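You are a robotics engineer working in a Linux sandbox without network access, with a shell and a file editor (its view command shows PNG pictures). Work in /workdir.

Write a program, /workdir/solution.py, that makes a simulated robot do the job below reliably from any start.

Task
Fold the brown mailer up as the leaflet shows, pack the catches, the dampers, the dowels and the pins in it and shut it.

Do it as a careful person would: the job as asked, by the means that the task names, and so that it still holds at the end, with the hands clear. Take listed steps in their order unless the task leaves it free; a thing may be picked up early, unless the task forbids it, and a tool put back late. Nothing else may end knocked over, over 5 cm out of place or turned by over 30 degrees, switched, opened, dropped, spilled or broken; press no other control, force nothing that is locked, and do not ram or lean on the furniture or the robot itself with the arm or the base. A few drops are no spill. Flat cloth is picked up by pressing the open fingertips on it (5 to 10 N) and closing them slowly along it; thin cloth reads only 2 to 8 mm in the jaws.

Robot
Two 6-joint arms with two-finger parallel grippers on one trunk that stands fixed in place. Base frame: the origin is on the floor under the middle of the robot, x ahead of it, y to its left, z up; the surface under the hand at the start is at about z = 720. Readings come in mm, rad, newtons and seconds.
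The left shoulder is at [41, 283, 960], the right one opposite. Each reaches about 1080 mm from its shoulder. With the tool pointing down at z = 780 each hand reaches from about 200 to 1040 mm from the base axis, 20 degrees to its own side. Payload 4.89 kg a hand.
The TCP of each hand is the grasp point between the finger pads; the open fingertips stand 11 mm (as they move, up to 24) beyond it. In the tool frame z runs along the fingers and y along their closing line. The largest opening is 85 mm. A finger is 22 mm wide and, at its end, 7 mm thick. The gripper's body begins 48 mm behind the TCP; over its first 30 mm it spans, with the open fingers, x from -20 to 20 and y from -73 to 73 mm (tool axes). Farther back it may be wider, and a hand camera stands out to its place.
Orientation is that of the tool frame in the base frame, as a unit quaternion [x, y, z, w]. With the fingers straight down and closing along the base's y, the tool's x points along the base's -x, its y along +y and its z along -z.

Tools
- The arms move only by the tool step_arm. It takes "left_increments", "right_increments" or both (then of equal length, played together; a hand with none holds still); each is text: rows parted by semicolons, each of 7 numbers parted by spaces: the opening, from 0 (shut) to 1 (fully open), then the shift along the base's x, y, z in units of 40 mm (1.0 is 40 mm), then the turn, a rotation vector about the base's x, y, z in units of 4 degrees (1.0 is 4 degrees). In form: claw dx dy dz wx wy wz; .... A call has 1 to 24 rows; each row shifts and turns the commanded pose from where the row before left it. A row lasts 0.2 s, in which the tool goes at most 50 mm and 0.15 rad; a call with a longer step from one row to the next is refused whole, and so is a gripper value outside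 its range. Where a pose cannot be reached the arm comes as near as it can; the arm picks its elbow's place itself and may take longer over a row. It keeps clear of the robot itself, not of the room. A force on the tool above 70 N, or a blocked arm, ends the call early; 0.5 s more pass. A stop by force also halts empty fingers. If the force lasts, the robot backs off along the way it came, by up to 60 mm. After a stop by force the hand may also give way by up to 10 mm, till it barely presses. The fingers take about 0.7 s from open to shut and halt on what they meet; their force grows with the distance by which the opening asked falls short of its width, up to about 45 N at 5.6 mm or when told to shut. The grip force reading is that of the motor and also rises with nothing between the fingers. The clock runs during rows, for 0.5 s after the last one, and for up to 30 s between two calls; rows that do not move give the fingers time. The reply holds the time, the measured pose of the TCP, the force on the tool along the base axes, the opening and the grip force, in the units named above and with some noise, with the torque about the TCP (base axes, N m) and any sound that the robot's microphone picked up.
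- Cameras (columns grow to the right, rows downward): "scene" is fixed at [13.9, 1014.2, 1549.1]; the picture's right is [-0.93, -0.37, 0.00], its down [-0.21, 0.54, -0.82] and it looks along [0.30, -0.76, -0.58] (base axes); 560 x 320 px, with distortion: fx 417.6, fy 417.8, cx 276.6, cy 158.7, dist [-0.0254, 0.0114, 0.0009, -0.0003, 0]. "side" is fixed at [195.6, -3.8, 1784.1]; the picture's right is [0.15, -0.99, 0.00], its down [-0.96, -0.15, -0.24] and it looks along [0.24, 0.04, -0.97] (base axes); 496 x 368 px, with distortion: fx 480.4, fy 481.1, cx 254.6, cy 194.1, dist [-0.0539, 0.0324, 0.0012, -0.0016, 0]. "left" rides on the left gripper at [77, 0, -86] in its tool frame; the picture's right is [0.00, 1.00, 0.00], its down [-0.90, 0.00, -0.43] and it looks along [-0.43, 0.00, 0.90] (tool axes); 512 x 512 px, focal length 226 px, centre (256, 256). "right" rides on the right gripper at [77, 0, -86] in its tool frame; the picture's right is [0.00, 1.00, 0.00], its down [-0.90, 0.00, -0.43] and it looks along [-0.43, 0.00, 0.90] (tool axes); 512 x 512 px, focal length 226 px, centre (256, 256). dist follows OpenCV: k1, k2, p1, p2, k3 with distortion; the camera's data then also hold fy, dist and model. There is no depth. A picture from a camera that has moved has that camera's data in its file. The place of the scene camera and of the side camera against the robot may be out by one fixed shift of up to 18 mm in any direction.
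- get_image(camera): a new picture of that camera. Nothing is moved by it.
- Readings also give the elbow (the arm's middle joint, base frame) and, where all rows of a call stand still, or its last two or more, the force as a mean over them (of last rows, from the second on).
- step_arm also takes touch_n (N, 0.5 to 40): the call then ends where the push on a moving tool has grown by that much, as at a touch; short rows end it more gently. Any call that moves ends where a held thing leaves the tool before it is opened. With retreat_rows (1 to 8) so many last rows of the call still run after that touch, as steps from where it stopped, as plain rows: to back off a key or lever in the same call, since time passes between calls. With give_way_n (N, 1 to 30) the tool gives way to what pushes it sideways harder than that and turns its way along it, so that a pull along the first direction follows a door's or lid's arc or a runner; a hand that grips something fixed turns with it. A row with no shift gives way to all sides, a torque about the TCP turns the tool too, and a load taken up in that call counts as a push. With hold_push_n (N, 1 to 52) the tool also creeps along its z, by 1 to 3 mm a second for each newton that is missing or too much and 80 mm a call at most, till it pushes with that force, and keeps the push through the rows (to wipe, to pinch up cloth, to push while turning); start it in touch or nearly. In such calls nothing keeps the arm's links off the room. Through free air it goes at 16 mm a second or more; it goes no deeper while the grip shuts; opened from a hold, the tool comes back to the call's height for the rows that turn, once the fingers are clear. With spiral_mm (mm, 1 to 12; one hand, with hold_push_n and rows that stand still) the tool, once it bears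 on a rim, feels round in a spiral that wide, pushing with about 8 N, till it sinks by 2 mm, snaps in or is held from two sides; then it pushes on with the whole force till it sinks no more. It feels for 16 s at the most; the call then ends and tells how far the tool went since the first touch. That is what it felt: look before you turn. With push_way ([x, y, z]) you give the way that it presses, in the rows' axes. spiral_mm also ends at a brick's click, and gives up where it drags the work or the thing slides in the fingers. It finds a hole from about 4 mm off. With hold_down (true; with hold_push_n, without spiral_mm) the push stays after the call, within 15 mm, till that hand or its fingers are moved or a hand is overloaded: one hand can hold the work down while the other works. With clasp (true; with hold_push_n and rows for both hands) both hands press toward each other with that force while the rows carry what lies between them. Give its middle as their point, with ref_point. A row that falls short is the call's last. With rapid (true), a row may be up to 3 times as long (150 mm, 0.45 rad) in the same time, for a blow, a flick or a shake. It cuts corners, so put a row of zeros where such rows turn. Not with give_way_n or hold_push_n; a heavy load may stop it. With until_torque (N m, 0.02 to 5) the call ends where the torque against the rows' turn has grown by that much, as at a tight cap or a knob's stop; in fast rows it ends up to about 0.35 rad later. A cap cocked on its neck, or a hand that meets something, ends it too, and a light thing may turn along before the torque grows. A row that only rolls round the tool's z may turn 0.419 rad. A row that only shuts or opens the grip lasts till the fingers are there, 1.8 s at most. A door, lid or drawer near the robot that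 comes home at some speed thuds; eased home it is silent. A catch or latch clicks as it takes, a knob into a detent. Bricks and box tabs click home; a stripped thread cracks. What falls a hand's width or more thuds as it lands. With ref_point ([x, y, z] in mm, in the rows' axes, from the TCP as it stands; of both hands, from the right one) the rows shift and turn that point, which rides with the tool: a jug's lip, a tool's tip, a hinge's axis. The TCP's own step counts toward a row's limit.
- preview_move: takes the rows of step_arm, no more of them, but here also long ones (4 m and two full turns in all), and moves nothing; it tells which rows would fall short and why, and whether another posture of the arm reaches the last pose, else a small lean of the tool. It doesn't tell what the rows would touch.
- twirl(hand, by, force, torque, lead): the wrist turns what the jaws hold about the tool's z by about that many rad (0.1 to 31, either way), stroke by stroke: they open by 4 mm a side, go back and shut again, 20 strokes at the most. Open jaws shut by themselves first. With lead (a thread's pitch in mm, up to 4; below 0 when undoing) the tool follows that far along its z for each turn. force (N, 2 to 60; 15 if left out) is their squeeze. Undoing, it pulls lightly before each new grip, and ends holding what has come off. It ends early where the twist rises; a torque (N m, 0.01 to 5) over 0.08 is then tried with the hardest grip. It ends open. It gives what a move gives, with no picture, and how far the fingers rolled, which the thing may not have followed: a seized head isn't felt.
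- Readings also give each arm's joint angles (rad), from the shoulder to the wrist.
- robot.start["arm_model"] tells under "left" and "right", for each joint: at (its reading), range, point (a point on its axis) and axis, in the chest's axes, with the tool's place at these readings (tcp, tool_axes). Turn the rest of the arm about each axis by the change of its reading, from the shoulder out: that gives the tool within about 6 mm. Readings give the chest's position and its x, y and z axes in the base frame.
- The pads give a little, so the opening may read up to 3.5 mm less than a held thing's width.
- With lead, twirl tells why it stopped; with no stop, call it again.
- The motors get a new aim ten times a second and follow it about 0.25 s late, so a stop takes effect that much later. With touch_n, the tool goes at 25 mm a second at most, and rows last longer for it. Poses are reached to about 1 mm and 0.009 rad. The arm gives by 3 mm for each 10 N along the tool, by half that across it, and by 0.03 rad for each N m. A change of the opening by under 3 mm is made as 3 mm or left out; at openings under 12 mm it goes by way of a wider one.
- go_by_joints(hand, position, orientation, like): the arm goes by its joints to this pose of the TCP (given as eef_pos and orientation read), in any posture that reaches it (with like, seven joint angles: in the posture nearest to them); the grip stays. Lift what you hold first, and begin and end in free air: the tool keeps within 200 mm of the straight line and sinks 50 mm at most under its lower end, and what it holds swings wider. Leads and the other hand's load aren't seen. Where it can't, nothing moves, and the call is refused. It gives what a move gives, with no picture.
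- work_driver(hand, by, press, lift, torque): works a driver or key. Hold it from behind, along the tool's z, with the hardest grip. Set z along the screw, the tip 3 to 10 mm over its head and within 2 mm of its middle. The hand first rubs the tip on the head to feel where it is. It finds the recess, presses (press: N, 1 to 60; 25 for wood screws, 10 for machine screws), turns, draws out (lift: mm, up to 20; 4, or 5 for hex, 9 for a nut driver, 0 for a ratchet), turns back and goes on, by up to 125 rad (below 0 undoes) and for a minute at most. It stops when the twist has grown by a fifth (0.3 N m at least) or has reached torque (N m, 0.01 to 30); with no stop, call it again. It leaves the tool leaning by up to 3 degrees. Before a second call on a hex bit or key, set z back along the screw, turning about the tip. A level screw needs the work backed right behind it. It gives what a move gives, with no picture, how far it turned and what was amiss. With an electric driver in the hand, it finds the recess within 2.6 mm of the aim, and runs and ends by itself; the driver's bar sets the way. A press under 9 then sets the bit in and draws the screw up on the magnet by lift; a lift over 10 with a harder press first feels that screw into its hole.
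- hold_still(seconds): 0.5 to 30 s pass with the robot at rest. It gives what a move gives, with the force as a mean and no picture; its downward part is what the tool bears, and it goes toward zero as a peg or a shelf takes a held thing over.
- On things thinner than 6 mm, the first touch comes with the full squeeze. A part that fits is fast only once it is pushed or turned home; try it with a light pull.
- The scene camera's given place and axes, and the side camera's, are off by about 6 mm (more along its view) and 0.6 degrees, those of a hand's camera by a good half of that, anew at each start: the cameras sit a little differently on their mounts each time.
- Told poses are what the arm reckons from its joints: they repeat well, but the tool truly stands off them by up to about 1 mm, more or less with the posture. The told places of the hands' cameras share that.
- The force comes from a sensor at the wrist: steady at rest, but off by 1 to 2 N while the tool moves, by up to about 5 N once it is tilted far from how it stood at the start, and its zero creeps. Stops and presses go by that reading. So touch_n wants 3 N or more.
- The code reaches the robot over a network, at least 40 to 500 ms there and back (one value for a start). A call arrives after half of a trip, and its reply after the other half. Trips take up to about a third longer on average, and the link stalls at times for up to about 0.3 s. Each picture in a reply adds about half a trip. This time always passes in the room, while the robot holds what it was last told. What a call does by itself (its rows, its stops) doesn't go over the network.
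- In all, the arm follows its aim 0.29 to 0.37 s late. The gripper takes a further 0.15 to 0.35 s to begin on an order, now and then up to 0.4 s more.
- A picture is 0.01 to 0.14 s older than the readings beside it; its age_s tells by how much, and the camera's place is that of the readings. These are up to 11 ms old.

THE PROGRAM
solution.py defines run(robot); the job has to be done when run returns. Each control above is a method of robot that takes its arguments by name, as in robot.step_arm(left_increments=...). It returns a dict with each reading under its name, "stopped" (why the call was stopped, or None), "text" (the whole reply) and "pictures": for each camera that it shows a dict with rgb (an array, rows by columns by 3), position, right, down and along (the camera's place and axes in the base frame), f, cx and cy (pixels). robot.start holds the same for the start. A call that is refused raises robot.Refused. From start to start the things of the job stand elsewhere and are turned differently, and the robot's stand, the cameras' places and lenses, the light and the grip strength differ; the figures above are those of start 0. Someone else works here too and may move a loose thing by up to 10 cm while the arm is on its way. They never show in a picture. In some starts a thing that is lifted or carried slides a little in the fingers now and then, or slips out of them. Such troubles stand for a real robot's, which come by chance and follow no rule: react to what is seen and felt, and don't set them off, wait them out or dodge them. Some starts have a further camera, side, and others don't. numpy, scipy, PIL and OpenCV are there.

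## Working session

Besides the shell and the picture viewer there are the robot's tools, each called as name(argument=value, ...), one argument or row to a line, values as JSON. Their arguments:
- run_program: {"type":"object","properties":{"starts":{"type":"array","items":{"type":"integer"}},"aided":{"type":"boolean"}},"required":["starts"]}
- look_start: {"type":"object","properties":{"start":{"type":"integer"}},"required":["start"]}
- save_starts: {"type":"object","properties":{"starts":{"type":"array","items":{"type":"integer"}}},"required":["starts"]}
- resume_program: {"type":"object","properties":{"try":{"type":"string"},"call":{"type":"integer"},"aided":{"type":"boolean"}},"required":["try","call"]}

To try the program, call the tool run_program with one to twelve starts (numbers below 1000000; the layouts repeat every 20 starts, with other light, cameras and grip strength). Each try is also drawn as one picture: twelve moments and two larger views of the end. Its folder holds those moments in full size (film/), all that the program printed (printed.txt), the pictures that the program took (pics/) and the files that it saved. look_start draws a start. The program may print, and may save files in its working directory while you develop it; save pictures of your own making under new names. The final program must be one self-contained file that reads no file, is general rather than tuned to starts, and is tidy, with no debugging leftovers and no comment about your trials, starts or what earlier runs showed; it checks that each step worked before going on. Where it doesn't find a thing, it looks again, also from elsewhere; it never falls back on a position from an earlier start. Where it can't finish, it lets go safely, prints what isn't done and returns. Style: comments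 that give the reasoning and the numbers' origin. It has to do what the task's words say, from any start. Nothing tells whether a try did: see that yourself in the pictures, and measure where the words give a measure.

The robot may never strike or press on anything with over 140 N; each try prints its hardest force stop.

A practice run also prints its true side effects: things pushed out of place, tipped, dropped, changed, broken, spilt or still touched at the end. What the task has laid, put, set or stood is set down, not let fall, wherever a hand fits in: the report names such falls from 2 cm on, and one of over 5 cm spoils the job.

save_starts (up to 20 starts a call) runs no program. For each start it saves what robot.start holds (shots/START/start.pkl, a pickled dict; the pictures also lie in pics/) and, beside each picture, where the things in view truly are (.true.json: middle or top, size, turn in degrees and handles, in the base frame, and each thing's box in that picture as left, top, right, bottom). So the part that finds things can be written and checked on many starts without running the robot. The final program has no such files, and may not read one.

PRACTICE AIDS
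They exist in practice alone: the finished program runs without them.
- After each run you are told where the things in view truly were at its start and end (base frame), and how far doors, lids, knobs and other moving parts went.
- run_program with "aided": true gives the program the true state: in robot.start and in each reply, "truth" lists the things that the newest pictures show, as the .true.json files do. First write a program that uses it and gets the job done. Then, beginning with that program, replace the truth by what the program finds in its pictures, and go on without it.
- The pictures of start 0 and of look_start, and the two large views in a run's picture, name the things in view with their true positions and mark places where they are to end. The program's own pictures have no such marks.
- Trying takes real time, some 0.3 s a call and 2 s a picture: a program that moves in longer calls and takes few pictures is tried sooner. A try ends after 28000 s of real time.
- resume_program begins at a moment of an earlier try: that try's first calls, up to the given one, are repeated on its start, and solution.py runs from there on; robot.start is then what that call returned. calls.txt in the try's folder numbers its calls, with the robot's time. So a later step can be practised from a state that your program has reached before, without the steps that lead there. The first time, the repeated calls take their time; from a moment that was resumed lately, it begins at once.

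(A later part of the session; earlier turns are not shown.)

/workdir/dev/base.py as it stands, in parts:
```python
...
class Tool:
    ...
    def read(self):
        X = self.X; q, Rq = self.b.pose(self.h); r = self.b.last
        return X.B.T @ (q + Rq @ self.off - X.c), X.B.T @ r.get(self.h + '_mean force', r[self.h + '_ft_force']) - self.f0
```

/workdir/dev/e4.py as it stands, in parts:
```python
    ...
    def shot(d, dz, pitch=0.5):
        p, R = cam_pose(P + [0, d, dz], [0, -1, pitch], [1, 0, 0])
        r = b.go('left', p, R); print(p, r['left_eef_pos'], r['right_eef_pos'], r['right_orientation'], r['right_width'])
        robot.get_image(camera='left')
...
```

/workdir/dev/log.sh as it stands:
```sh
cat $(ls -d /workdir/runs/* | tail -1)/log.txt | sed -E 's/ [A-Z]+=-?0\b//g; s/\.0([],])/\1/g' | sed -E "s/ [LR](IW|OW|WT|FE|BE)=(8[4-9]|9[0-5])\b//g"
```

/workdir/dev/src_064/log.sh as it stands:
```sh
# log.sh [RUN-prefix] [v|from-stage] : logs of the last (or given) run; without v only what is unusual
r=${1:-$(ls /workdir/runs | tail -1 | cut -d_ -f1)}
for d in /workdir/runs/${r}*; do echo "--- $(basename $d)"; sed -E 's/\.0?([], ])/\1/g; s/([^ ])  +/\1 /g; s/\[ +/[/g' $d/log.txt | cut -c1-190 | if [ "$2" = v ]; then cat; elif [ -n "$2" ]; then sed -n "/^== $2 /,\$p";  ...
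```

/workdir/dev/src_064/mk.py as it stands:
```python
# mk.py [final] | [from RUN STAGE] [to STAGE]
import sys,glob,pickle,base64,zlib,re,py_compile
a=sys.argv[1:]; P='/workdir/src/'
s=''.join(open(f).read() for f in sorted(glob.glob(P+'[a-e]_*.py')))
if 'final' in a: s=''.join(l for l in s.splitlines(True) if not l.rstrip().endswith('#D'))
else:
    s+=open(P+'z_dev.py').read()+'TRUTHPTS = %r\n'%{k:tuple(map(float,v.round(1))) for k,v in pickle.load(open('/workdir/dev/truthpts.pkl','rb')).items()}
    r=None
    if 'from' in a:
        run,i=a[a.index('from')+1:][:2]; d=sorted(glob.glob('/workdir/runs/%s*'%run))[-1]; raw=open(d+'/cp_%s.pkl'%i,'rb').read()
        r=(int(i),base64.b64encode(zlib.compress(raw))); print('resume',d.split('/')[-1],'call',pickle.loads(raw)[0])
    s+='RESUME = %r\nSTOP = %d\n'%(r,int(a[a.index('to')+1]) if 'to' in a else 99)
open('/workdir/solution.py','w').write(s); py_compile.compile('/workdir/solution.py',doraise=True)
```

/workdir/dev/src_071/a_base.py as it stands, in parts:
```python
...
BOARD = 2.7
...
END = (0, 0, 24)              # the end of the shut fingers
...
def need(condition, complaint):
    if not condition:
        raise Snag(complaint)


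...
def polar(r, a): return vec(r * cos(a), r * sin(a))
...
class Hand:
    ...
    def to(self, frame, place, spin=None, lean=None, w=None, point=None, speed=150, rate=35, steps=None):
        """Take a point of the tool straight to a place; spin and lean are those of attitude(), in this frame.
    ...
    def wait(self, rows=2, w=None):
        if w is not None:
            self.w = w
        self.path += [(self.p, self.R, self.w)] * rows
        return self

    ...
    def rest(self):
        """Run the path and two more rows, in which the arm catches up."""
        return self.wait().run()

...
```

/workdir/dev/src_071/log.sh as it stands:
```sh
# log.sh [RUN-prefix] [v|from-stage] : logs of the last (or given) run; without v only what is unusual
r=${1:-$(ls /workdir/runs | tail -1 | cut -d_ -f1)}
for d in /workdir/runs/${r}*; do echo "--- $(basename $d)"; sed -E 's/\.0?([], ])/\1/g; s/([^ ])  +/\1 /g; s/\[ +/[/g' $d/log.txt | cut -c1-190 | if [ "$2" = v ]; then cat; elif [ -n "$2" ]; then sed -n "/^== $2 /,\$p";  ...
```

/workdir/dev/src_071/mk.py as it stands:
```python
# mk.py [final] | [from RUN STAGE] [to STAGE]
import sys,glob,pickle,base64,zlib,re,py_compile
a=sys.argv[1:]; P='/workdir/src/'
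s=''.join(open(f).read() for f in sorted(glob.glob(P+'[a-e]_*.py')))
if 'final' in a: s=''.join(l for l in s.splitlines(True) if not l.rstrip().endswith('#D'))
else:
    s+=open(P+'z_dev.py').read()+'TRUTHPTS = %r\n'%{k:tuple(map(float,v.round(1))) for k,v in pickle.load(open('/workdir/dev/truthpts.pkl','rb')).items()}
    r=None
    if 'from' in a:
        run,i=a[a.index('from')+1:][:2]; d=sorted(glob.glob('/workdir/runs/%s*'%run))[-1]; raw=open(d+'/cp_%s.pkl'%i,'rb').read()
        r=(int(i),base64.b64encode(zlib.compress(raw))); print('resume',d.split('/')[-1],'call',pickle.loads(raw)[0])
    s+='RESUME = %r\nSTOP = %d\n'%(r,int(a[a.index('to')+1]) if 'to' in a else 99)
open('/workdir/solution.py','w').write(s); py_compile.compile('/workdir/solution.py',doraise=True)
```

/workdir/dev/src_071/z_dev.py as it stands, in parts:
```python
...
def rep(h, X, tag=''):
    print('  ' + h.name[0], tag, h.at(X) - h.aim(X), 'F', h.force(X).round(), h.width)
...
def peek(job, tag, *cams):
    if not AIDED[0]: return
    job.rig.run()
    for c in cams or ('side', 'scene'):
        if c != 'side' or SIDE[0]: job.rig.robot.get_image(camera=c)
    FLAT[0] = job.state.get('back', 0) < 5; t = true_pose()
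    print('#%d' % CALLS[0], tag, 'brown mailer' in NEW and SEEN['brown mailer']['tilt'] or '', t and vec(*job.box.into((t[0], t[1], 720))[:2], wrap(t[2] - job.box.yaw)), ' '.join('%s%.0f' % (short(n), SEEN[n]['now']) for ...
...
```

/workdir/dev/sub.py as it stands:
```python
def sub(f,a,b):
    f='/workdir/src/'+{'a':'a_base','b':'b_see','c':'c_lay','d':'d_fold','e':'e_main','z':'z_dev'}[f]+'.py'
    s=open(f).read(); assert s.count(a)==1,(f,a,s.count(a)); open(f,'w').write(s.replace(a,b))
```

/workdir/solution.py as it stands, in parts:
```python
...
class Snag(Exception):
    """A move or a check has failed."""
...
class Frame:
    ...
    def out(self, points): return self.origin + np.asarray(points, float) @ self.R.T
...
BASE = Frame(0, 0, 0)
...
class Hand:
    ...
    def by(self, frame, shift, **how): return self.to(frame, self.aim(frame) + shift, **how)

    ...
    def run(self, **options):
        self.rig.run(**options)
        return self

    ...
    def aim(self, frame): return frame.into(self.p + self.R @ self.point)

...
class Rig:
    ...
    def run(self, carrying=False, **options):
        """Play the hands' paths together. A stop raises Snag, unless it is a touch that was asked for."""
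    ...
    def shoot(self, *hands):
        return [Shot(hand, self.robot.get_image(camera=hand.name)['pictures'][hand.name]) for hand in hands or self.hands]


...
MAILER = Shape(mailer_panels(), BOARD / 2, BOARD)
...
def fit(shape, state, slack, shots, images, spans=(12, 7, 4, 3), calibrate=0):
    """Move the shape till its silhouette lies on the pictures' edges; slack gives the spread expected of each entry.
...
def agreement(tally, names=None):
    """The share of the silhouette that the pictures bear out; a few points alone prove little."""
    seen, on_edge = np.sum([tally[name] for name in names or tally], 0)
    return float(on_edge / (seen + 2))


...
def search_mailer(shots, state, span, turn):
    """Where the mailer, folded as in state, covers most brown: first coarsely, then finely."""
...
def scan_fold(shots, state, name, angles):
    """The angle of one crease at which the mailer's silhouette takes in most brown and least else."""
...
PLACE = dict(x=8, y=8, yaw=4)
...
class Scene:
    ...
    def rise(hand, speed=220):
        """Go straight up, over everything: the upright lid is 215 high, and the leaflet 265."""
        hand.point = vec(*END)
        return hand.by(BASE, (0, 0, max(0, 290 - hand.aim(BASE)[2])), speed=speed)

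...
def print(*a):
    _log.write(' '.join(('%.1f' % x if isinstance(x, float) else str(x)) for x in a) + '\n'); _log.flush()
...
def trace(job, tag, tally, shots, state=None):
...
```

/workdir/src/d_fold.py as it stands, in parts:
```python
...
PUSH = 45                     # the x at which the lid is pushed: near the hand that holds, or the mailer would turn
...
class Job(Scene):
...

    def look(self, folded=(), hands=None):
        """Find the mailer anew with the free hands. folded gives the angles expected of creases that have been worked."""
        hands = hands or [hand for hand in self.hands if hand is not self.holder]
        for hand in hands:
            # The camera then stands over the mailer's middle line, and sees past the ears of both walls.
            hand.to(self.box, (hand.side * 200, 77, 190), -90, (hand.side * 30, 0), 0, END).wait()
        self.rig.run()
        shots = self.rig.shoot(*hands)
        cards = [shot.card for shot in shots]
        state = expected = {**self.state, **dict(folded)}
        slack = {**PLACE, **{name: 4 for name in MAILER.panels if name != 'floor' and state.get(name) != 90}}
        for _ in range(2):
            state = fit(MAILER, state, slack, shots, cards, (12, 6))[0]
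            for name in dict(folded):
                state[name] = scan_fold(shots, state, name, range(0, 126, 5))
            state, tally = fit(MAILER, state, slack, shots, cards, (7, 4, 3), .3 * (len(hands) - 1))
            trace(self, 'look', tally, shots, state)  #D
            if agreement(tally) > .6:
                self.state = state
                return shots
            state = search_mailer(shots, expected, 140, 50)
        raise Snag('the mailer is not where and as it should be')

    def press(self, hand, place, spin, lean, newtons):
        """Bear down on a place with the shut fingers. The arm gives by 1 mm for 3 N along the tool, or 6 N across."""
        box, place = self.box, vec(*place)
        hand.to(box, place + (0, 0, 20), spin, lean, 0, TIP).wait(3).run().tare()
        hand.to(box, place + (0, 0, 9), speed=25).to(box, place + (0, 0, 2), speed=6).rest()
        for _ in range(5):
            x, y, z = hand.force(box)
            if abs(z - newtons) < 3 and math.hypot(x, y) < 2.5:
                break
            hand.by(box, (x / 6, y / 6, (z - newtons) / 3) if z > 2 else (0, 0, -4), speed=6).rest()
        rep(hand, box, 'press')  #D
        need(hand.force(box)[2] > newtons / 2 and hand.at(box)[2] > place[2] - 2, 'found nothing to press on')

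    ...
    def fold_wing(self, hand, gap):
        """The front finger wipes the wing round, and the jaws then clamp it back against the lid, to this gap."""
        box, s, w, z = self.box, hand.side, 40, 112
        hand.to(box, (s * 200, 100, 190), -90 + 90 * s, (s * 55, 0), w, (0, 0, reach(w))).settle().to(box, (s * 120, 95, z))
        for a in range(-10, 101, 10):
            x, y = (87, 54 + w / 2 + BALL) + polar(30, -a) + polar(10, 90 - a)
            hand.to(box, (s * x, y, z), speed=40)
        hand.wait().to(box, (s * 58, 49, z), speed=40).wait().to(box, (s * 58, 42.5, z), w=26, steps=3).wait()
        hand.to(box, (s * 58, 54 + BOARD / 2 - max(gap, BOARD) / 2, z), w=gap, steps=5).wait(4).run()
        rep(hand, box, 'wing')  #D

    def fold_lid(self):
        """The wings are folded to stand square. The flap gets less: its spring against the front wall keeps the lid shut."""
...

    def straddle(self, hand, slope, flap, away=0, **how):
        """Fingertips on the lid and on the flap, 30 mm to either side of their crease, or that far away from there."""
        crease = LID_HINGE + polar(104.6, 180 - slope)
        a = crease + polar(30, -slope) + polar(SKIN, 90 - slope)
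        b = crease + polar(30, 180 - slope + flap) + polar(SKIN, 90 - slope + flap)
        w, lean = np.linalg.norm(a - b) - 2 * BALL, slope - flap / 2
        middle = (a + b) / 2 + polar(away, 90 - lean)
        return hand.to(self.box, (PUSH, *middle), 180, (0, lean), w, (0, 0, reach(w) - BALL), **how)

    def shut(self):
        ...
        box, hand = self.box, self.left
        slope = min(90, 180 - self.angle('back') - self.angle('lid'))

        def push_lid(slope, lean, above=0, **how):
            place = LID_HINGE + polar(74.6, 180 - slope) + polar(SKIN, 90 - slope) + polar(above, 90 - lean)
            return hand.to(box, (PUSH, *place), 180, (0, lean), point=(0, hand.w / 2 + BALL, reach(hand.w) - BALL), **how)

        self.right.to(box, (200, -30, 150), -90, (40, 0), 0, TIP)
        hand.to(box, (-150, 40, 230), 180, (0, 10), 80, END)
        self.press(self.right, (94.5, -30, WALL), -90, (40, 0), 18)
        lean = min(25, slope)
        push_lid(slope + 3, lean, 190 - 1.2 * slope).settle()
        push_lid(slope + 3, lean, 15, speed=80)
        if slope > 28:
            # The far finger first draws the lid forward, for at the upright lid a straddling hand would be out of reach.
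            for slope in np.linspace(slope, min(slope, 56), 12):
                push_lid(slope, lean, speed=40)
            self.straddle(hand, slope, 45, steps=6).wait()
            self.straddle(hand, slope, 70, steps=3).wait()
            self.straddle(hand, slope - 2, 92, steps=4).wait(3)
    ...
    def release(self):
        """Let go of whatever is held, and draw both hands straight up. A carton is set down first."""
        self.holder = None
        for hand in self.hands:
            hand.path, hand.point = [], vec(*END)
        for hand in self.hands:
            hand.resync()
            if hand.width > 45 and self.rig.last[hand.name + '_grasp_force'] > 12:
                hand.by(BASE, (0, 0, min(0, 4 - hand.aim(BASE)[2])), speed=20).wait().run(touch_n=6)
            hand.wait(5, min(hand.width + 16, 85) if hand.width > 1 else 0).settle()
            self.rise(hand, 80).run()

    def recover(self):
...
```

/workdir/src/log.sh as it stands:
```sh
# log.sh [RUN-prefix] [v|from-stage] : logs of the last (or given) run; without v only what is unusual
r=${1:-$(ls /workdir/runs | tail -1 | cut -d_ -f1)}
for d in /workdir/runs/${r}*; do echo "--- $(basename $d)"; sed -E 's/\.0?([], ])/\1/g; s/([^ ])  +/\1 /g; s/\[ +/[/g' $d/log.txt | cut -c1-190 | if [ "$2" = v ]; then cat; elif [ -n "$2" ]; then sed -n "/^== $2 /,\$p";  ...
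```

```bash
cd /workdir; cp dev/src_071/d_fold.py src/d_fold.py
cat > /tmp/e.py <<'EOF'
exec(open('/workdir/dev/sub.py').read())
sub('d','''        rep(hand, box, 'wing')  #D
''','''        rep(hand, box, 'wing')  #D
        need(hand.width < 14, 'a wing does not fold back')
''')
sub('d','''    def straddle(self''','''    def square_wing(self, hand):
        """The right wing was clamped hard to hold the lid, and has kept 104 degrees. Push it back out, from under the flap."""
        box, z = self.box, 108
        hand.to(box, (0, -30, 200), -90, (-35, -35), 0, END).to(box, (55, 15, z))
        for a in (85, 80, 75, 70, 65):  #D
            x, y = (87, 54) + polar(36, -a) + polar(4 + BOARD / 2, -90 - a)  #D
            hand.to(box, (x, y, z), speed=20).rest(); peek(self, 'out %d' % a); rep(hand, box)  #D
            hand.to(box, (55, 15, z), speed=40).rest(); peek(self, 'rest')  #D
        hand.to(box, (0, -30, 200))

    def straddle(self''')
sub('d','''        lean = min(25, slope)
        push_lid(slope + 3''','''        if slope > 80:
            self.square_wing(hand)
            hand.to(box, (-150, 40, 230), 180, (0, 10), 80)
        lean = min(25, slope)
        push_lid(slope + 3''')
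EOF
python3 /tmp/e.py; python3 src/mk.py from 071_start66 14
```

```text
resume 071_start66 call 269
```

resume_program(
  try="071_start66",
  call=269,
  aided=true,
)

```text
start 66: the program ran to its end; ended at 822 s after 51 calls; force stops 0; side effects: none; picture: runs/073_start66/film.png
truly, at the start (base frame, mm): brown mailer middle [492.0, 56.0, 721.0], turned -60.0 degrees; catches middle [671.0, 322.0, 729.0], turned -42.0 degrees; brown mailer inside top [495.0, 58.0, 723.0], turned -60.0 degrees; dampers middle [468.0, 431.0, 729.0], turned -145.0 degrees; dowels middle [718.0, -94.0, 729.0], turned 144.0 degrees; pins middle [520.0, -360.0, 729.0], turned -132.0 degrees; brown mailer left lid wing middle [580.0, 229.0, 721.0], turned to 0.0 degrees (shut 90.0, open 0.0); brown mailer tuck flap middle [699.0, 173.0, 721.0], turned to -0.0 degrees (shut 90.0, open 0.0); mailer leaflet middle [865.0, 179.0, 853.0], turned -80.0 degrees; brown mailer lid middle [632.0, 136.0, 721.0], turned to -0.0 degrees (shut 90.0, open 0.0); brown mailer left back ear middle [503.0, 199.0, 721.0], turned to 0.0 degrees (shut 90.0, open 0.0); brown mailer right inner wall middle [584.0, -107.0, 721.0], turned to 0.0 degrees (shut 90.0, open 0.0); brown mailer right wall top middle [569.0, -80.0, 721.0], turned to 0.0 degrees (shut 90.0, open 0.0); brown mailer right outer wall middle [554.0, -54.0, 721.0], turned to -0.0 degrees (shut 90.0, open 0.0); brown mailer back wall middle [563.0, 96.0, 721.0], turned to -0.0 degrees (shut 90.0, open 0.0); brown mailer right front ear middle [481.0, -87.0, 721.0], turned to -0.0 degrees (shut 90.0, open 0.0)
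truly, at the end (base frame, mm): brown mailer middle [488.0, 3.0, 721.0], turned -89.0 degrees; catches middle [470.0, 39.0, 732.0], turned -88.0 degrees; brown mailer left wall top middle [486.0, 99.0, 776.0], turned to 90.6 degrees (shut 90.0, open 0.0); brown mailer right wall top middle [491.0, -92.0, 777.0], turned to 86.2 degrees (shut 90.0, open 0.0); brown mailer left outer wall middle [486.0, 102.0, 749.0], turned to 89.5 degrees (shut 90.0, open 0.0); brown mailer left lid wing middle [487.0, 89.0, 754.0], turned to 92.8 degrees (shut 90.0, open 0.0); brown mailer left inner wall middle [487.0, 95.0, 749.0], turned to 88.7 degrees (shut 90.0, open 0.0); brown mailer right outer wall middle [491.0, -95.0, 749.0], turned to 89.5 degrees (shut 90.0, open 0.0); brown mailer right lid wing middle [491.0, -83.0, 754.0], turned to 90.1 degrees (shut 90.0, open 0.0); brown mailer right inner wall middle [490.0, -88.0, 750.0], turned to 93.1 degrees (shut 90.0, open 0.0); brown mailer lid middle [489.0, 3.0, 774.0], turned to 91.1 degrees (shut 90.0, open 0.0); brown mailer back wall middle [542.0, 5.0, 749.0], turned to 91.3 degrees (shut 90.0, open 0.0); brown mailer tuck flap middle [437.0, 2.0, 748.0], turned to 88.4 degrees (shut 90.0, open 0.0); brown mailer front wall middle [434.0, 2.0, 749.0], turned to 89.1 degrees (shut 90.0, open 0.0); mailer leaflet middle [865.0, 179.0, 853.0], turned -80.0 degrees
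truly, parts that move: brown mailer left lid wing turns from 90 (shut) to 0 (open) degrees: 0 at the start, 0 to 170.4 on the way, 92.8 at the end; brown mailer tuck flap turns from 90 (shut) to 0 (open) degrees: -0 at the start, -1.3 to 115.3 on the way, 88.4 at the end; brown mailer lid turns from 90 (shut) to 0 (open) degrees: -0 at the start, -1.2 to 91.1 on the way, 91.1 at the end; brown mailer left back ear turns from 90 (shut) to 0 (open) degrees: 0 at the start, 0 to 89.5 on the way, 89.5 at the end; brown mailer right inner wall turns from 90 (shut) to 0 (open) degrees: 0 at the start, 0 to 93.4 on the way, 93.1 at the end; brown mailer right wall top turns from 90 (shut) to 0 (open) degrees: 0 at the start, 0 to 86.2 on the way, 86.2 at the end; brown mailer right outer wall turns from 90 (shut) to 0 (open) degrees: -0 at the start, -0 to 89.5 on the way, 89.5 at the end; brown mailer back wall turns from 90 (shut) to 0 (open) degrees: -0 at the start, -0 to 91.4 on the way, 91.3 at the end
```

```bash
cd /workdir; sh src/log.sh "" v | head -40; ls runs/073*/pics | head -30
```

```text
--- 073_start66
== 14 shutting the lid at call 270
  r press [0.1 1.4 5.3] F [-0 -1 18] 0.0
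#278 out 85 [0.1 -0.7 0.6] BW90 FW90 RBE90 RFE90 RIW93 RLW84 ROW90 RWT86 TF54
  l [0 -0.5 0.7] F [0 0 -1] 0.0
#281 rest [0.1 -0.7 0.6] 
#284 out 80 [0.1 -0.7 0.6] RLW80
  l [-0.2 -0.7 0.5] F [-0 0 -1] 0.0
#287 rest [0.1 -0.7 0.6] RLW84
#290 out 75 [0.1 -0.1 0.4] RLW76
  l [-0.3 -1 0.3] F [-0 0 -1] 0.0
#293 rest [0.1 0.2 0.3] RLW84
#296 out 70 [0.1 0.2 0.3] RLW70
  l [-0.1 -0.3 0.4] F [-0 0 -1] 0.0
#299 rest [0.1 0.2 0.3] RLW84
#302 out 65 [0.1 0.2 0.3] RLW66
  l [-0.3 -0.5 0.4] F [-1 0 -1] 0.0
#305 rest [0.1 0.2 0.3] RLW84
NOTE #309 ['r22 (left hand): the held thing left the tool]
#312 bent [0.1 -0.7 0.6] L36 RLW86 TF115
  l [-0.1 0.3 0.3] F [-2 -3 5] 33.1
#315 in [-0.2 -0.8 0.9] L66 RLW90
  l [0.6 0.1 0 ] F [3 -1 2] 34.9
  l shut [-0.1 0.7 -1 ] F [-1 1 4] 32.8
#320 look [488.6 3.5 -89 ] ag 0.98 [-0.2 0.4 -0.6] Fr89 Ba91 Li83 Fl81 Lw98 Rw105 | LBE90 LFE90 LIW89 LLW93 LOW90 LWT91 L91 TF88
lid 90.5
The mailer is folded, packed and shut.
319_right.json
319_right.png
320_side.json
320_side.png
328_side.json
328_side.png
329_scene.json
329_scene.png
331_side.json
331_side.png
332_scene.json
332_scene.png
334_side.json
334_side.png
335_scene.json
335_scene.png
337_side.json
337_side.png
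338_scene.json
338_scene.png
340_side.json
340_side.png
341_scene.json
341_scene.png
343_side.json
343_side.png
344_scene.json
344_scene.png
346_side.json
346_side.png
```

```bash
cd /workdir
cat > /tmp/e.py <<'EOF'
exec(open('/workdir/dev/sub.py').read())
s=open('/workdir/src/d_fold.py').read()
a=s.index('    def square_wing'); b=s.index('    def straddle(self')
s=s[:a]+'''    def square_wing(self, hand):
        """The right wing was clamped hard to hold the lid, and has kept 104 degrees. Its crease is stiff enough to stay
        where a fingertip, which comes in under the flap, puts it."""
        box, z = self.box, 108
        x, y = (87, 54) + polar(36, -95) + polar(4 + BOARD / 2, -185)
        hand.to(box, (0, -30, 200)).to(box, (55, 15, z)).to(box, (x, y, z), speed=20).wait(3)
        hand.to(box, (55, 15, z), speed=60).to(box, (-15, -42, 235))

'''+s[b:]
open('/workdir/src/d_fold.py','w').write(s)
sub('d','''        hand.to(box, (-150, 40, 230), 180, (0, 10), 80, END)
''','''        hand.to(box, (-150, -30, 230), -90, (-35, -35), 0, END)
''')
sub('d','''            hand.to(box, (-150, 40, 230), 180, (0, 10), 80)
''','''        hand.to(box, (-100, 20, 240), 180, (0, 10), 80)
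''')
EOF
python3 /tmp/e.py; python3 src/mk.py from 071_start66 14
```

```text
resume 071_start66 call 269
```

resume_program(
  try="071_start66",
  call=269,
  aided=true,
)

```text
start 66: the program ran to its end; ended at 786 s after 21 calls; force stops 0; side effects: none; picture: runs/074_start66/film.png
truly, at the start (base frame, mm): brown mailer middle [492.0, 56.0, 721.0], turned -60.0 degrees; catches middle [671.0, 322.0, 729.0], turned -42.0 degrees; brown mailer inside top [495.0, 58.0, 723.0], turned -60.0 degrees; dampers middle [468.0, 431.0, 729.0], turned -145.0 degrees; dowels middle [718.0, -94.0, 729.0], turned 144.0 degrees; pins middle [520.0, -360.0, 729.0], turned -132.0 degrees; brown mailer left lid wing middle [580.0, 229.0, 721.0], turned to 0.0 degrees (shut 90.0, open 0.0); brown mailer tuck flap middle [699.0, 173.0, 721.0], turned to -0.0 degrees (shut 90.0, open 0.0); mailer leaflet middle [865.0, 179.0, 853.0], turned -80.0 degrees; brown mailer lid middle [632.0, 136.0, 721.0], turned to -0.0 degrees (shut 90.0, open 0.0); brown mailer left back ear middle [503.0, 199.0, 721.0], turned to 0.0 degrees (shut 90.0, open 0.0); brown mailer right inner wall middle [584.0, -107.0, 721.0], turned to 0.0 degrees (shut 90.0, open 0.0); brown mailer right wall top middle [569.0, -80.0, 721.0], turned to 0.0 degrees (shut 90.0, open 0.0); brown mailer right outer wall middle [554.0, -54.0, 721.0], turned to -0.0 degrees (shut 90.0, open 0.0); brown mailer back wall middle [563.0, 96.0, 721.0], turned to -0.0 degrees (shut 90.0, open 0.0); brown mailer right front ear middle [481.0, -87.0, 721.0], turned to -0.0 degrees (shut 90.0, open 0.0)
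truly, at the end (base frame, mm): brown mailer middle [489.0, 3.0, 721.0], turned -89.0 degrees; catches middle [470.0, 38.0, 732.0], turned -89.0 degrees; brown mailer left wall top middle [487.0, 98.0, 776.0], turned to 90.6 degrees (shut 90.0, open 0.0); brown mailer right wall top middle [490.0, -92.0, 777.0], turned to 86.1 degrees (shut 90.0, open 0.0); brown mailer left outer wall middle [487.0, 102.0, 749.0], turned to 89.5 degrees (shut 90.0, open 0.0); brown mailer left lid wing middle [487.0, 89.0, 754.0], turned to 92.9 degrees (shut 90.0, open 0.0); brown mailer left inner wall middle [487.0, 94.0, 749.0], turned to 88.7 degrees (shut 90.0, open 0.0); brown mailer right outer wall middle [490.0, -95.0, 749.0], turned to 89.5 degrees (shut 90.0, open 0.0); brown mailer right lid wing middle [491.0, -83.0, 754.0], turned to 93.2 degrees (shut 90.0, open 0.0); brown mailer right inner wall middle [490.0, -88.0, 750.0], turned to 93.1 degrees (shut 90.0, open 0.0); brown mailer lid middle [489.0, 3.0, 774.0], turned to 91.1 degrees (shut 90.0, open 0.0); brown mailer back wall middle [542.0, 4.0, 749.0], turned to 91.3 degrees (shut 90.0, open 0.0); brown mailer tuck flap middle [437.0, 2.0, 748.0], turned to 88.4 degrees (shut 90.0, open 0.0); brown mailer front wall middle [434.0, 2.0, 749.0], turned to 89.1 degrees (shut 90.0, open 0.0); mailer leaflet middle [865.0, 179.0, 853.0], turned -80.0 degrees
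truly, parts that move: brown mailer left lid wing turns from 90 (shut) to 0 (open) degrees: 0 at the start, 0 to 93 on the way, 92.9 at the end; brown mailer tuck flap turns from 90 (shut) to 0 (open) degrees: -0 at the start, -0 to 115 on the way, 88.4 at the end; brown mailer lid turns from 90 (shut) to 0 (open) degrees: -0 at the start, -0 to 91.1 on the way, 91.1 at the end; brown mailer left back ear turns from 90 (shut) to 0 (open) degrees: 0 at the start, 0 to 89.5 on the way, 89.5 at the end; brown mailer right inner wall turns from 90 (shut) to 0 (open) degrees: 0 at the start, 0 to 93.2 on the way, 93.1 at the end; brown mailer right wall top turns from 90 (shut) to 0 (open) degrees: 0 at the start, 0 to 86.1 on the way, 86.1 at the end; brown mailer right outer wall turns from 90 (shut) to 0 (open) degrees: -0 at the start, -0 to 89.6 on the way, 89.5 at the end; brown mailer back wall turns from 90 (shut) to 0 (open) degrees: -0 at the start, -0 to 91.4 on the way, 91.3 at the end
```

```bash
cd /workdir; sh src/log.sh "" v | head -40
```

```text
--- 074_start66
== 14 shutting the lid at call 270
TIGHT #271 left 265.1
  r press [-0.3 1.9 4.8] F [0 -2 18] 0.0
TIGHT #275 left 276.9
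NOTE #279 ['r22 (left hand): the held thing left the tool]
#282 bent [0.1 -0.7 0.6] BW91 FW90 L37 RBE90 RFE90 RIW93 RLW92 ROW90 RWT86 TF115
  l [-0.2 -0.5 -0 ] F [-3 -4 5] 33.1
#285 in [0.1 0.2 0.3] L66
  l [0 -0.1 -0.3] F [1 -2 2] 33.8
  l shut [-0.1 0.7 -0.8] F [-1 0 4] 32.8
#290 look [488.7 3.4 -89.2] ag 0.97 [-0.5 0 -0.2] Fr89 Ba91 Li83 Fl81 Lw98 Rw105 | LBE90 LFE90 LIW89 LLW93 LOW90 LWT91 L91 TF88
lid 90.5
The mailer is folded, packed and shut.
```

```bash
cd /workdir; cat > /tmp/e.py <<'EOF'
exec(open('/workdir/dev/sub.py').read())
sub('d','''        hand.to(box, (-150, -30, 230), -90, (-35, -35), 0, END)
''','''        hand.to(box, (-120, 0, 235), -90, (-20, 0), 0, END)
''')
sub('d','''hand.to(box, (0, -30, 200)).to(box, (55, 15, z))''','''hand.to(box, (0, -30, 200), -90, (-35, -35)).to(box, (55, 15, z))''')
sub('d','''.to(box, (-15, -42, 235))''','''.to(box, (0, -25, 225))''')
EOF
python3 /tmp/e.py; python3 src/mk.py from 071_start69 14; sed -n '/def square_wing/,/def straddle/p' src/d_fold.py
```

```text
resume 071_start69 call 273
    def square_wing(self, hand):
        """The right wing was clamped hard to hold the lid, and has kept 104 degrees. Its crease is stiff enough to stay
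        where a fingertip, which comes in under the flap, puts it."""
        box, z = self.box, 108
        x, y = (87, 54) + polar(36, -95) + polar(4 + BOARD / 2, -185)
        hand.to(box, (0, -30, 200), -90, (-35, -35)).to(box, (55, 15, z)).to(box, (x, y, z), speed=20).wait(3)
        hand.to(box, (55, 15, z), speed=60).to(box, (0, -25, 225))

    def straddle(self, hand, slope, flap, away=0, **how):
```

```bash
cd /workdir; cat > /tmp/e.py <<'EOF'
exec(open('/workdir/dev/sub.py').read())
s=open('/workdir/src/d_fold.py').read()
a=s.index('    def look(self'); b=s.index('    def press(self')
s=s[:a]+'''    def recognise(self, shots, state, folded):
        """Fit the mailer to the pictures, beginning with this state, and keep the result if they bear it out."""
        cards = [shot.card for shot in shots]
        # Creases that are held or locked at exactly 90 degrees stay so; the others may be off by a few.
        slack = {**PLACE, **{name: 4 for name in MAILER.panels if name != 'floor' and state.get(name) != 90}}
        state = fit(MAILER, state, slack, shots, cards, (12, 6))[0]
        for name in folded:
            state[name] = scan_fold(shots, state, name, range(0, 126, 5))
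        state, tally = fit(MAILER, state, slack, shots, cards, (7, 4, 3), .3 * (len(shots) - 1))
        trace(self, 'look', tally, shots, state)  #D
        if agreement(tally) > .6:
            self.state = state
        return agreement(tally) > .6

    def look(self, folded=(), hands=None):
        """Find the mailer anew with the free hands. folded gives the angles expected of creases that have been worked."""
        hands = hands or [hand for hand in self.hands if hand is not self.holder]
        expected = {**self.state, **dict(folded)}
        # At the first place the camera stands over the mailer's middle line, and sees past the ears of both walls.
        for x, y, z, lean in ((200, 77, 190, 30), (180, 40, 290, 15)):
            for hand in hands:
                hand.to(self.box, (hand.side * x, y, z), -90, (hand.side * lean, 0), 0, END).wait()
            self.rig.run()
            shots = self.rig.shoot(*hands)
            # If it isn't where it was, someone may have moved it by up to 100 mm.
            if (self.recognise(shots, expected, folded)
                    or self.recognise(shots, search_mailer(shots, expected, 140, 50), folded)):
                return shots
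        raise Snag('the mailer is not where and as it should be')

'''+s[b:]
open('/workdir/src/d_fold.py','w').write(s)
sub('d','''            self.rise(hand, 80).run()
''','''            if hand.aim(BASE)[2] < 170:
                hand.by(BASE, -60 * hand.R[:, 2], speed=60)   # along its fingers, out from under whatever overhangs them
            self.rise(hand, 80).run()
''')
sub('d','''and draw both hands straight up.''','''and draw both hands back and up.''')
sub('d','''    def straddle(self, hand, slope, flap, away=0, **how):
        """Fingertips on the lid and on the flap, 30 mm to either side of their crease, or that far away from there."""''','''    def straddle(self, hand, slope, flap, **how):
        """Put the fingertips on the lid and on the flap, 30 mm to either side of their crease."""''')
sub('d','''        middle = (a + b) / 2 + polar(away, 90 - lean)
        return hand.to(self.box, (PUSH, *middle),''','''        return hand.to(self.box, (PUSH, *(a + b) / 2),''')
EOF
python3 /tmp/e.py; python3 src/mk.py final; python3 -m pyflakes solution.py 2>&1 | head; awk 'length>120' solution.py | wc -l; awk 'length>130' solution.py | wc -l; wc -l solution.py; python3 - <<'EOF'
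import re,ast,collections
s=open('/workdir/solution.py').read()
t=ast.parse(s)
names=collections.Counter(re.findall(r'\w+',s))
for n in ast.walk(t):
    if isinstance(n,(ast.FunctionDef,ast.ClassDef)) and names[n.name]<2: print('unused def',n.name)
    if isinstance(n,ast.FunctionDef):
        st={x.id for x in ast.walk(n) if isinstance(x,ast.Name) and isinstance(x.ctx,ast.Store)}|{a.arg for a in n.args.args}
        ld={x.id for x in ast.walk(n) if isinstance(x,ast.Name) and isinstance(x.ctx,ast.Load)}
        if st-ld-{'_','self'}: print(n.name,st-ld-{'_','self'})
    if isinstance(n,ast.Attribute) and isinstance(n.ctx,ast.Store) and names[n.attr]<2: print('attr',n.attr)
for n in t.body:
    if isinstance(n,ast.Assign):
        for x in ast.walk(n.targets[0]):
            if isinstance(x,ast.Name) and names[x.id]<2: print('const',x.id)
EOF
```

```text
python3.13: No module named pyflakes
46
5
1560 solution.py
```

```bash
cd /workdir; grep -n '.\{121,\}' src/[a-e]_*.py | grep -v '#D$' | sed 's/^src\/\(.\)_[a-z]*.py/\1/' 
```

```text
a:45:    """The tool's axes when it points down with its camera toward azimuth spin, and its body then leans along x and y."""
a:144:            self.step(a + (b - a) * k / n - R @ self.point, R, w_before + (self.w - w_before) * k / n if steps else self.w)
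a:181:            self.sent = self.sent[0] + shift * 40, Rotation.from_rotvec(twist * 4, degrees=True).as_matrix() @ self.sent[1]
a:249:        return [Shot(hand, self.robot.get_image(camera=hand.name)['pictures'][hand.name]) for hand in hands or self.hands]
b:162:    upper, lower, ahead = (shot.project(shape.place(state, index, shape.rim + d)) for d in (half, -half, half + shape.along))
b:193:    Returns the state and, for each panel, how many silhouette points are in view and how many of them lie on an edge."""
b:296:        self.probes = vec(*[(u, v, self.HEIGHT) for v in (3 - y, -2, border - 3, (y + border) / 2, -4 - y) for u in row],
b:341:            tint = np.minimum(3 * merged(shots, tints, world, 1 / 3) - 1, 1)      # white print thins the stripe's colour
b:360:        """Find it where the label won't do: in the mailer's dim, brown light, or after a tumble. Seen from above, the size
b:385:        faces = (length, self.STRIPE * width, height), (length, width, height), (length, height, width), (width, height, length)
b:396:            light = merged(shots, [shot.light for shot in shots], middle + flat(inner * (20, 8)) @ frame.R.T + (0, 0, self.top))
b:405:    return np.stack(np.meshgrid(np.arange(x0, x1 + 1, step), np.arange(y0, y1 + 1, step), indexing='ij'), -1).reshape(-1, 2)
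b:438:        probes = vec(*[(u, v, 0) for u in (6, -6) for v in np.linspace(-200, 200, 14)], *[(6, v, 0) for v in (-240, -222, 222, 240)])
b:444:        score, foot = search(probes, worth, (around(foot['x'], 16, 2), around(foot['y'], 60, 10), around(foot['yaw'], 3, 1)))
c:41:            self.rise(hand).to(BASE, (x, -hand.side * y, z), 180 + hand.side * turn, (0, -hand.side * lean), 85, END, 220).wait()
c:73:        # With its walls up the mailer needs less room, and then stands as near to the easy distance as the table allows.
c:173:        """Grip a carton by its ends, and lift it over the others. Wherever it could meet something, the hand feels its way."""
c:212:                           self.stand.out(flat([(-255, 0), (255, 0), (255, 110), (190, 175), (-190, 175), (-255, 110)]))]
c:259:        """The arguments of Hand.to that stand one finger in the corner between an ear and a side; the hands take opposite
c:260:        corners. A finger's sloping back would ride up on the board, so its pad faces the side, and a lean lifts the other."""
c:272:                    hand.can_reach(tip, frame.R @ attitude(cage[2], *nook[2])) for hand, tip, nook in zip(self.hands, tips, nooks))):
c:298:        # Feel for the table, unless the finger is beyond its edge: a tip that is 2 mm too high would pass over the board.
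d:39:        """Find the mailer anew with the free hands. folded gives the angles expected of creases that have been worked."""
d:101:        """Fold the back wall's crease upside down: wall and lid stay on the table, and the floor is turned over them."""
d:116:        # 135 degrees is as far as it goes, for the ears then meet the sides. The hand needs room from the leaflet for that.
d:161:        hand.wait(4, 36).settle().by(self.box, (hand.side * 15, -5, 80)).to(self.box, (hand.side * 220, -20, 200), -90, (0, 0)).run()
d:186:        """The holder lifts the front edge, while the back edge stays down. That lets a finger under a side, to push it up."""
d:217:        hand.to(box, (s * 200, 60, 260), -90 + 90 * s, (0, 10), 60, END).to(box, on_lid(235, sag), lean=(0, 15)).settle()
d:244:                # By the top of the arc the outer finger is well clear of the front wall, which leans out by 25 mm, or the side.
d:246:            x, z = (98, BOARD / 2) + polar(114, a) + (np.interp(a, (30, 90), (14, 19)), np.interp(a, (30, 90), (-18, -26)))
d:249:            x, z = (95, 56.6) + polar(np.interp(a, (90, 135, 170), (33, 30, 37)), a) + polar(np.interp(a, (90, 135, 170), (19, 12, 5)), a - 90)
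d:278:        """Press on a rolled wall with about 20 N, to make its tabs click into their slots. The hand leans off the lid."""
d:304:        # The tabs click 8 degrees short of square, and the wall is only 9 mm thick: a second press, a little aside, seats it.
d:317:        """The cartons lie in one layer, two by two. Open fingers don't fit between them and the walls, so each is let go
d:339:        need(self.carry(hand.to(box, (x, 0, 70), lean=(0, 45)).to(box, (x, 0, 50), speed=60), carton), 'lost the ' + carton.name)
d:349:        hand.to(box, (s * 83, y, WALL + 6), speed=25).to(box, (s * 82, y, z + 1.5), speed=6).to(box, (s * 50, y, z - 1), speed=15)
d:363:        return carton.height == carton.HEIGHT and np.abs(off).max() < 9 and abs(sin(carton.frame.yaw - self.box.yaw)) < .25
d:372:            # One that has fallen in is set down anew. If the fingers can't get at it, it may stay, as long as it lies low.
d:395:        hand.to(box, (s * 200, 100, 190), -90 + 90 * s, (s * 55, 0), w, (0, 0, reach(w))).settle().to(box, (s * 120, 95, z))
d:405:        """The wings are folded to stand square. The flap gets less: its spring against the front wall keeps the lid shut."""
d:435:        need(min(self.angle('wing', -1), self.angle('wing', 1)) > 84 and self.angle('flap') > 35, 'the wings or the flap stand out')
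d:454:        """One hand holds the mailer down. The other lowers the lid, with the flap bent to 113 degrees, at which its edge
d:461:            return hand.to(box, (PUSH, *place), 180, (0, lean), point=(0, hand.w / 2 + BALL, reach(hand.w) - BALL), **how)
d:473:            # The far finger first draws the lid forward, for at the upright lid a straddling hand would be out of reach.
d:513:                hand.by(BASE, -60 * hand.R[:, 2], speed=60)   # along its fingers, out from under whatever overhangs them
d:521:                       **{name: angle for name, angle in self.state.items() if name in MAILER.panels and 20 < angle != 90}})
```

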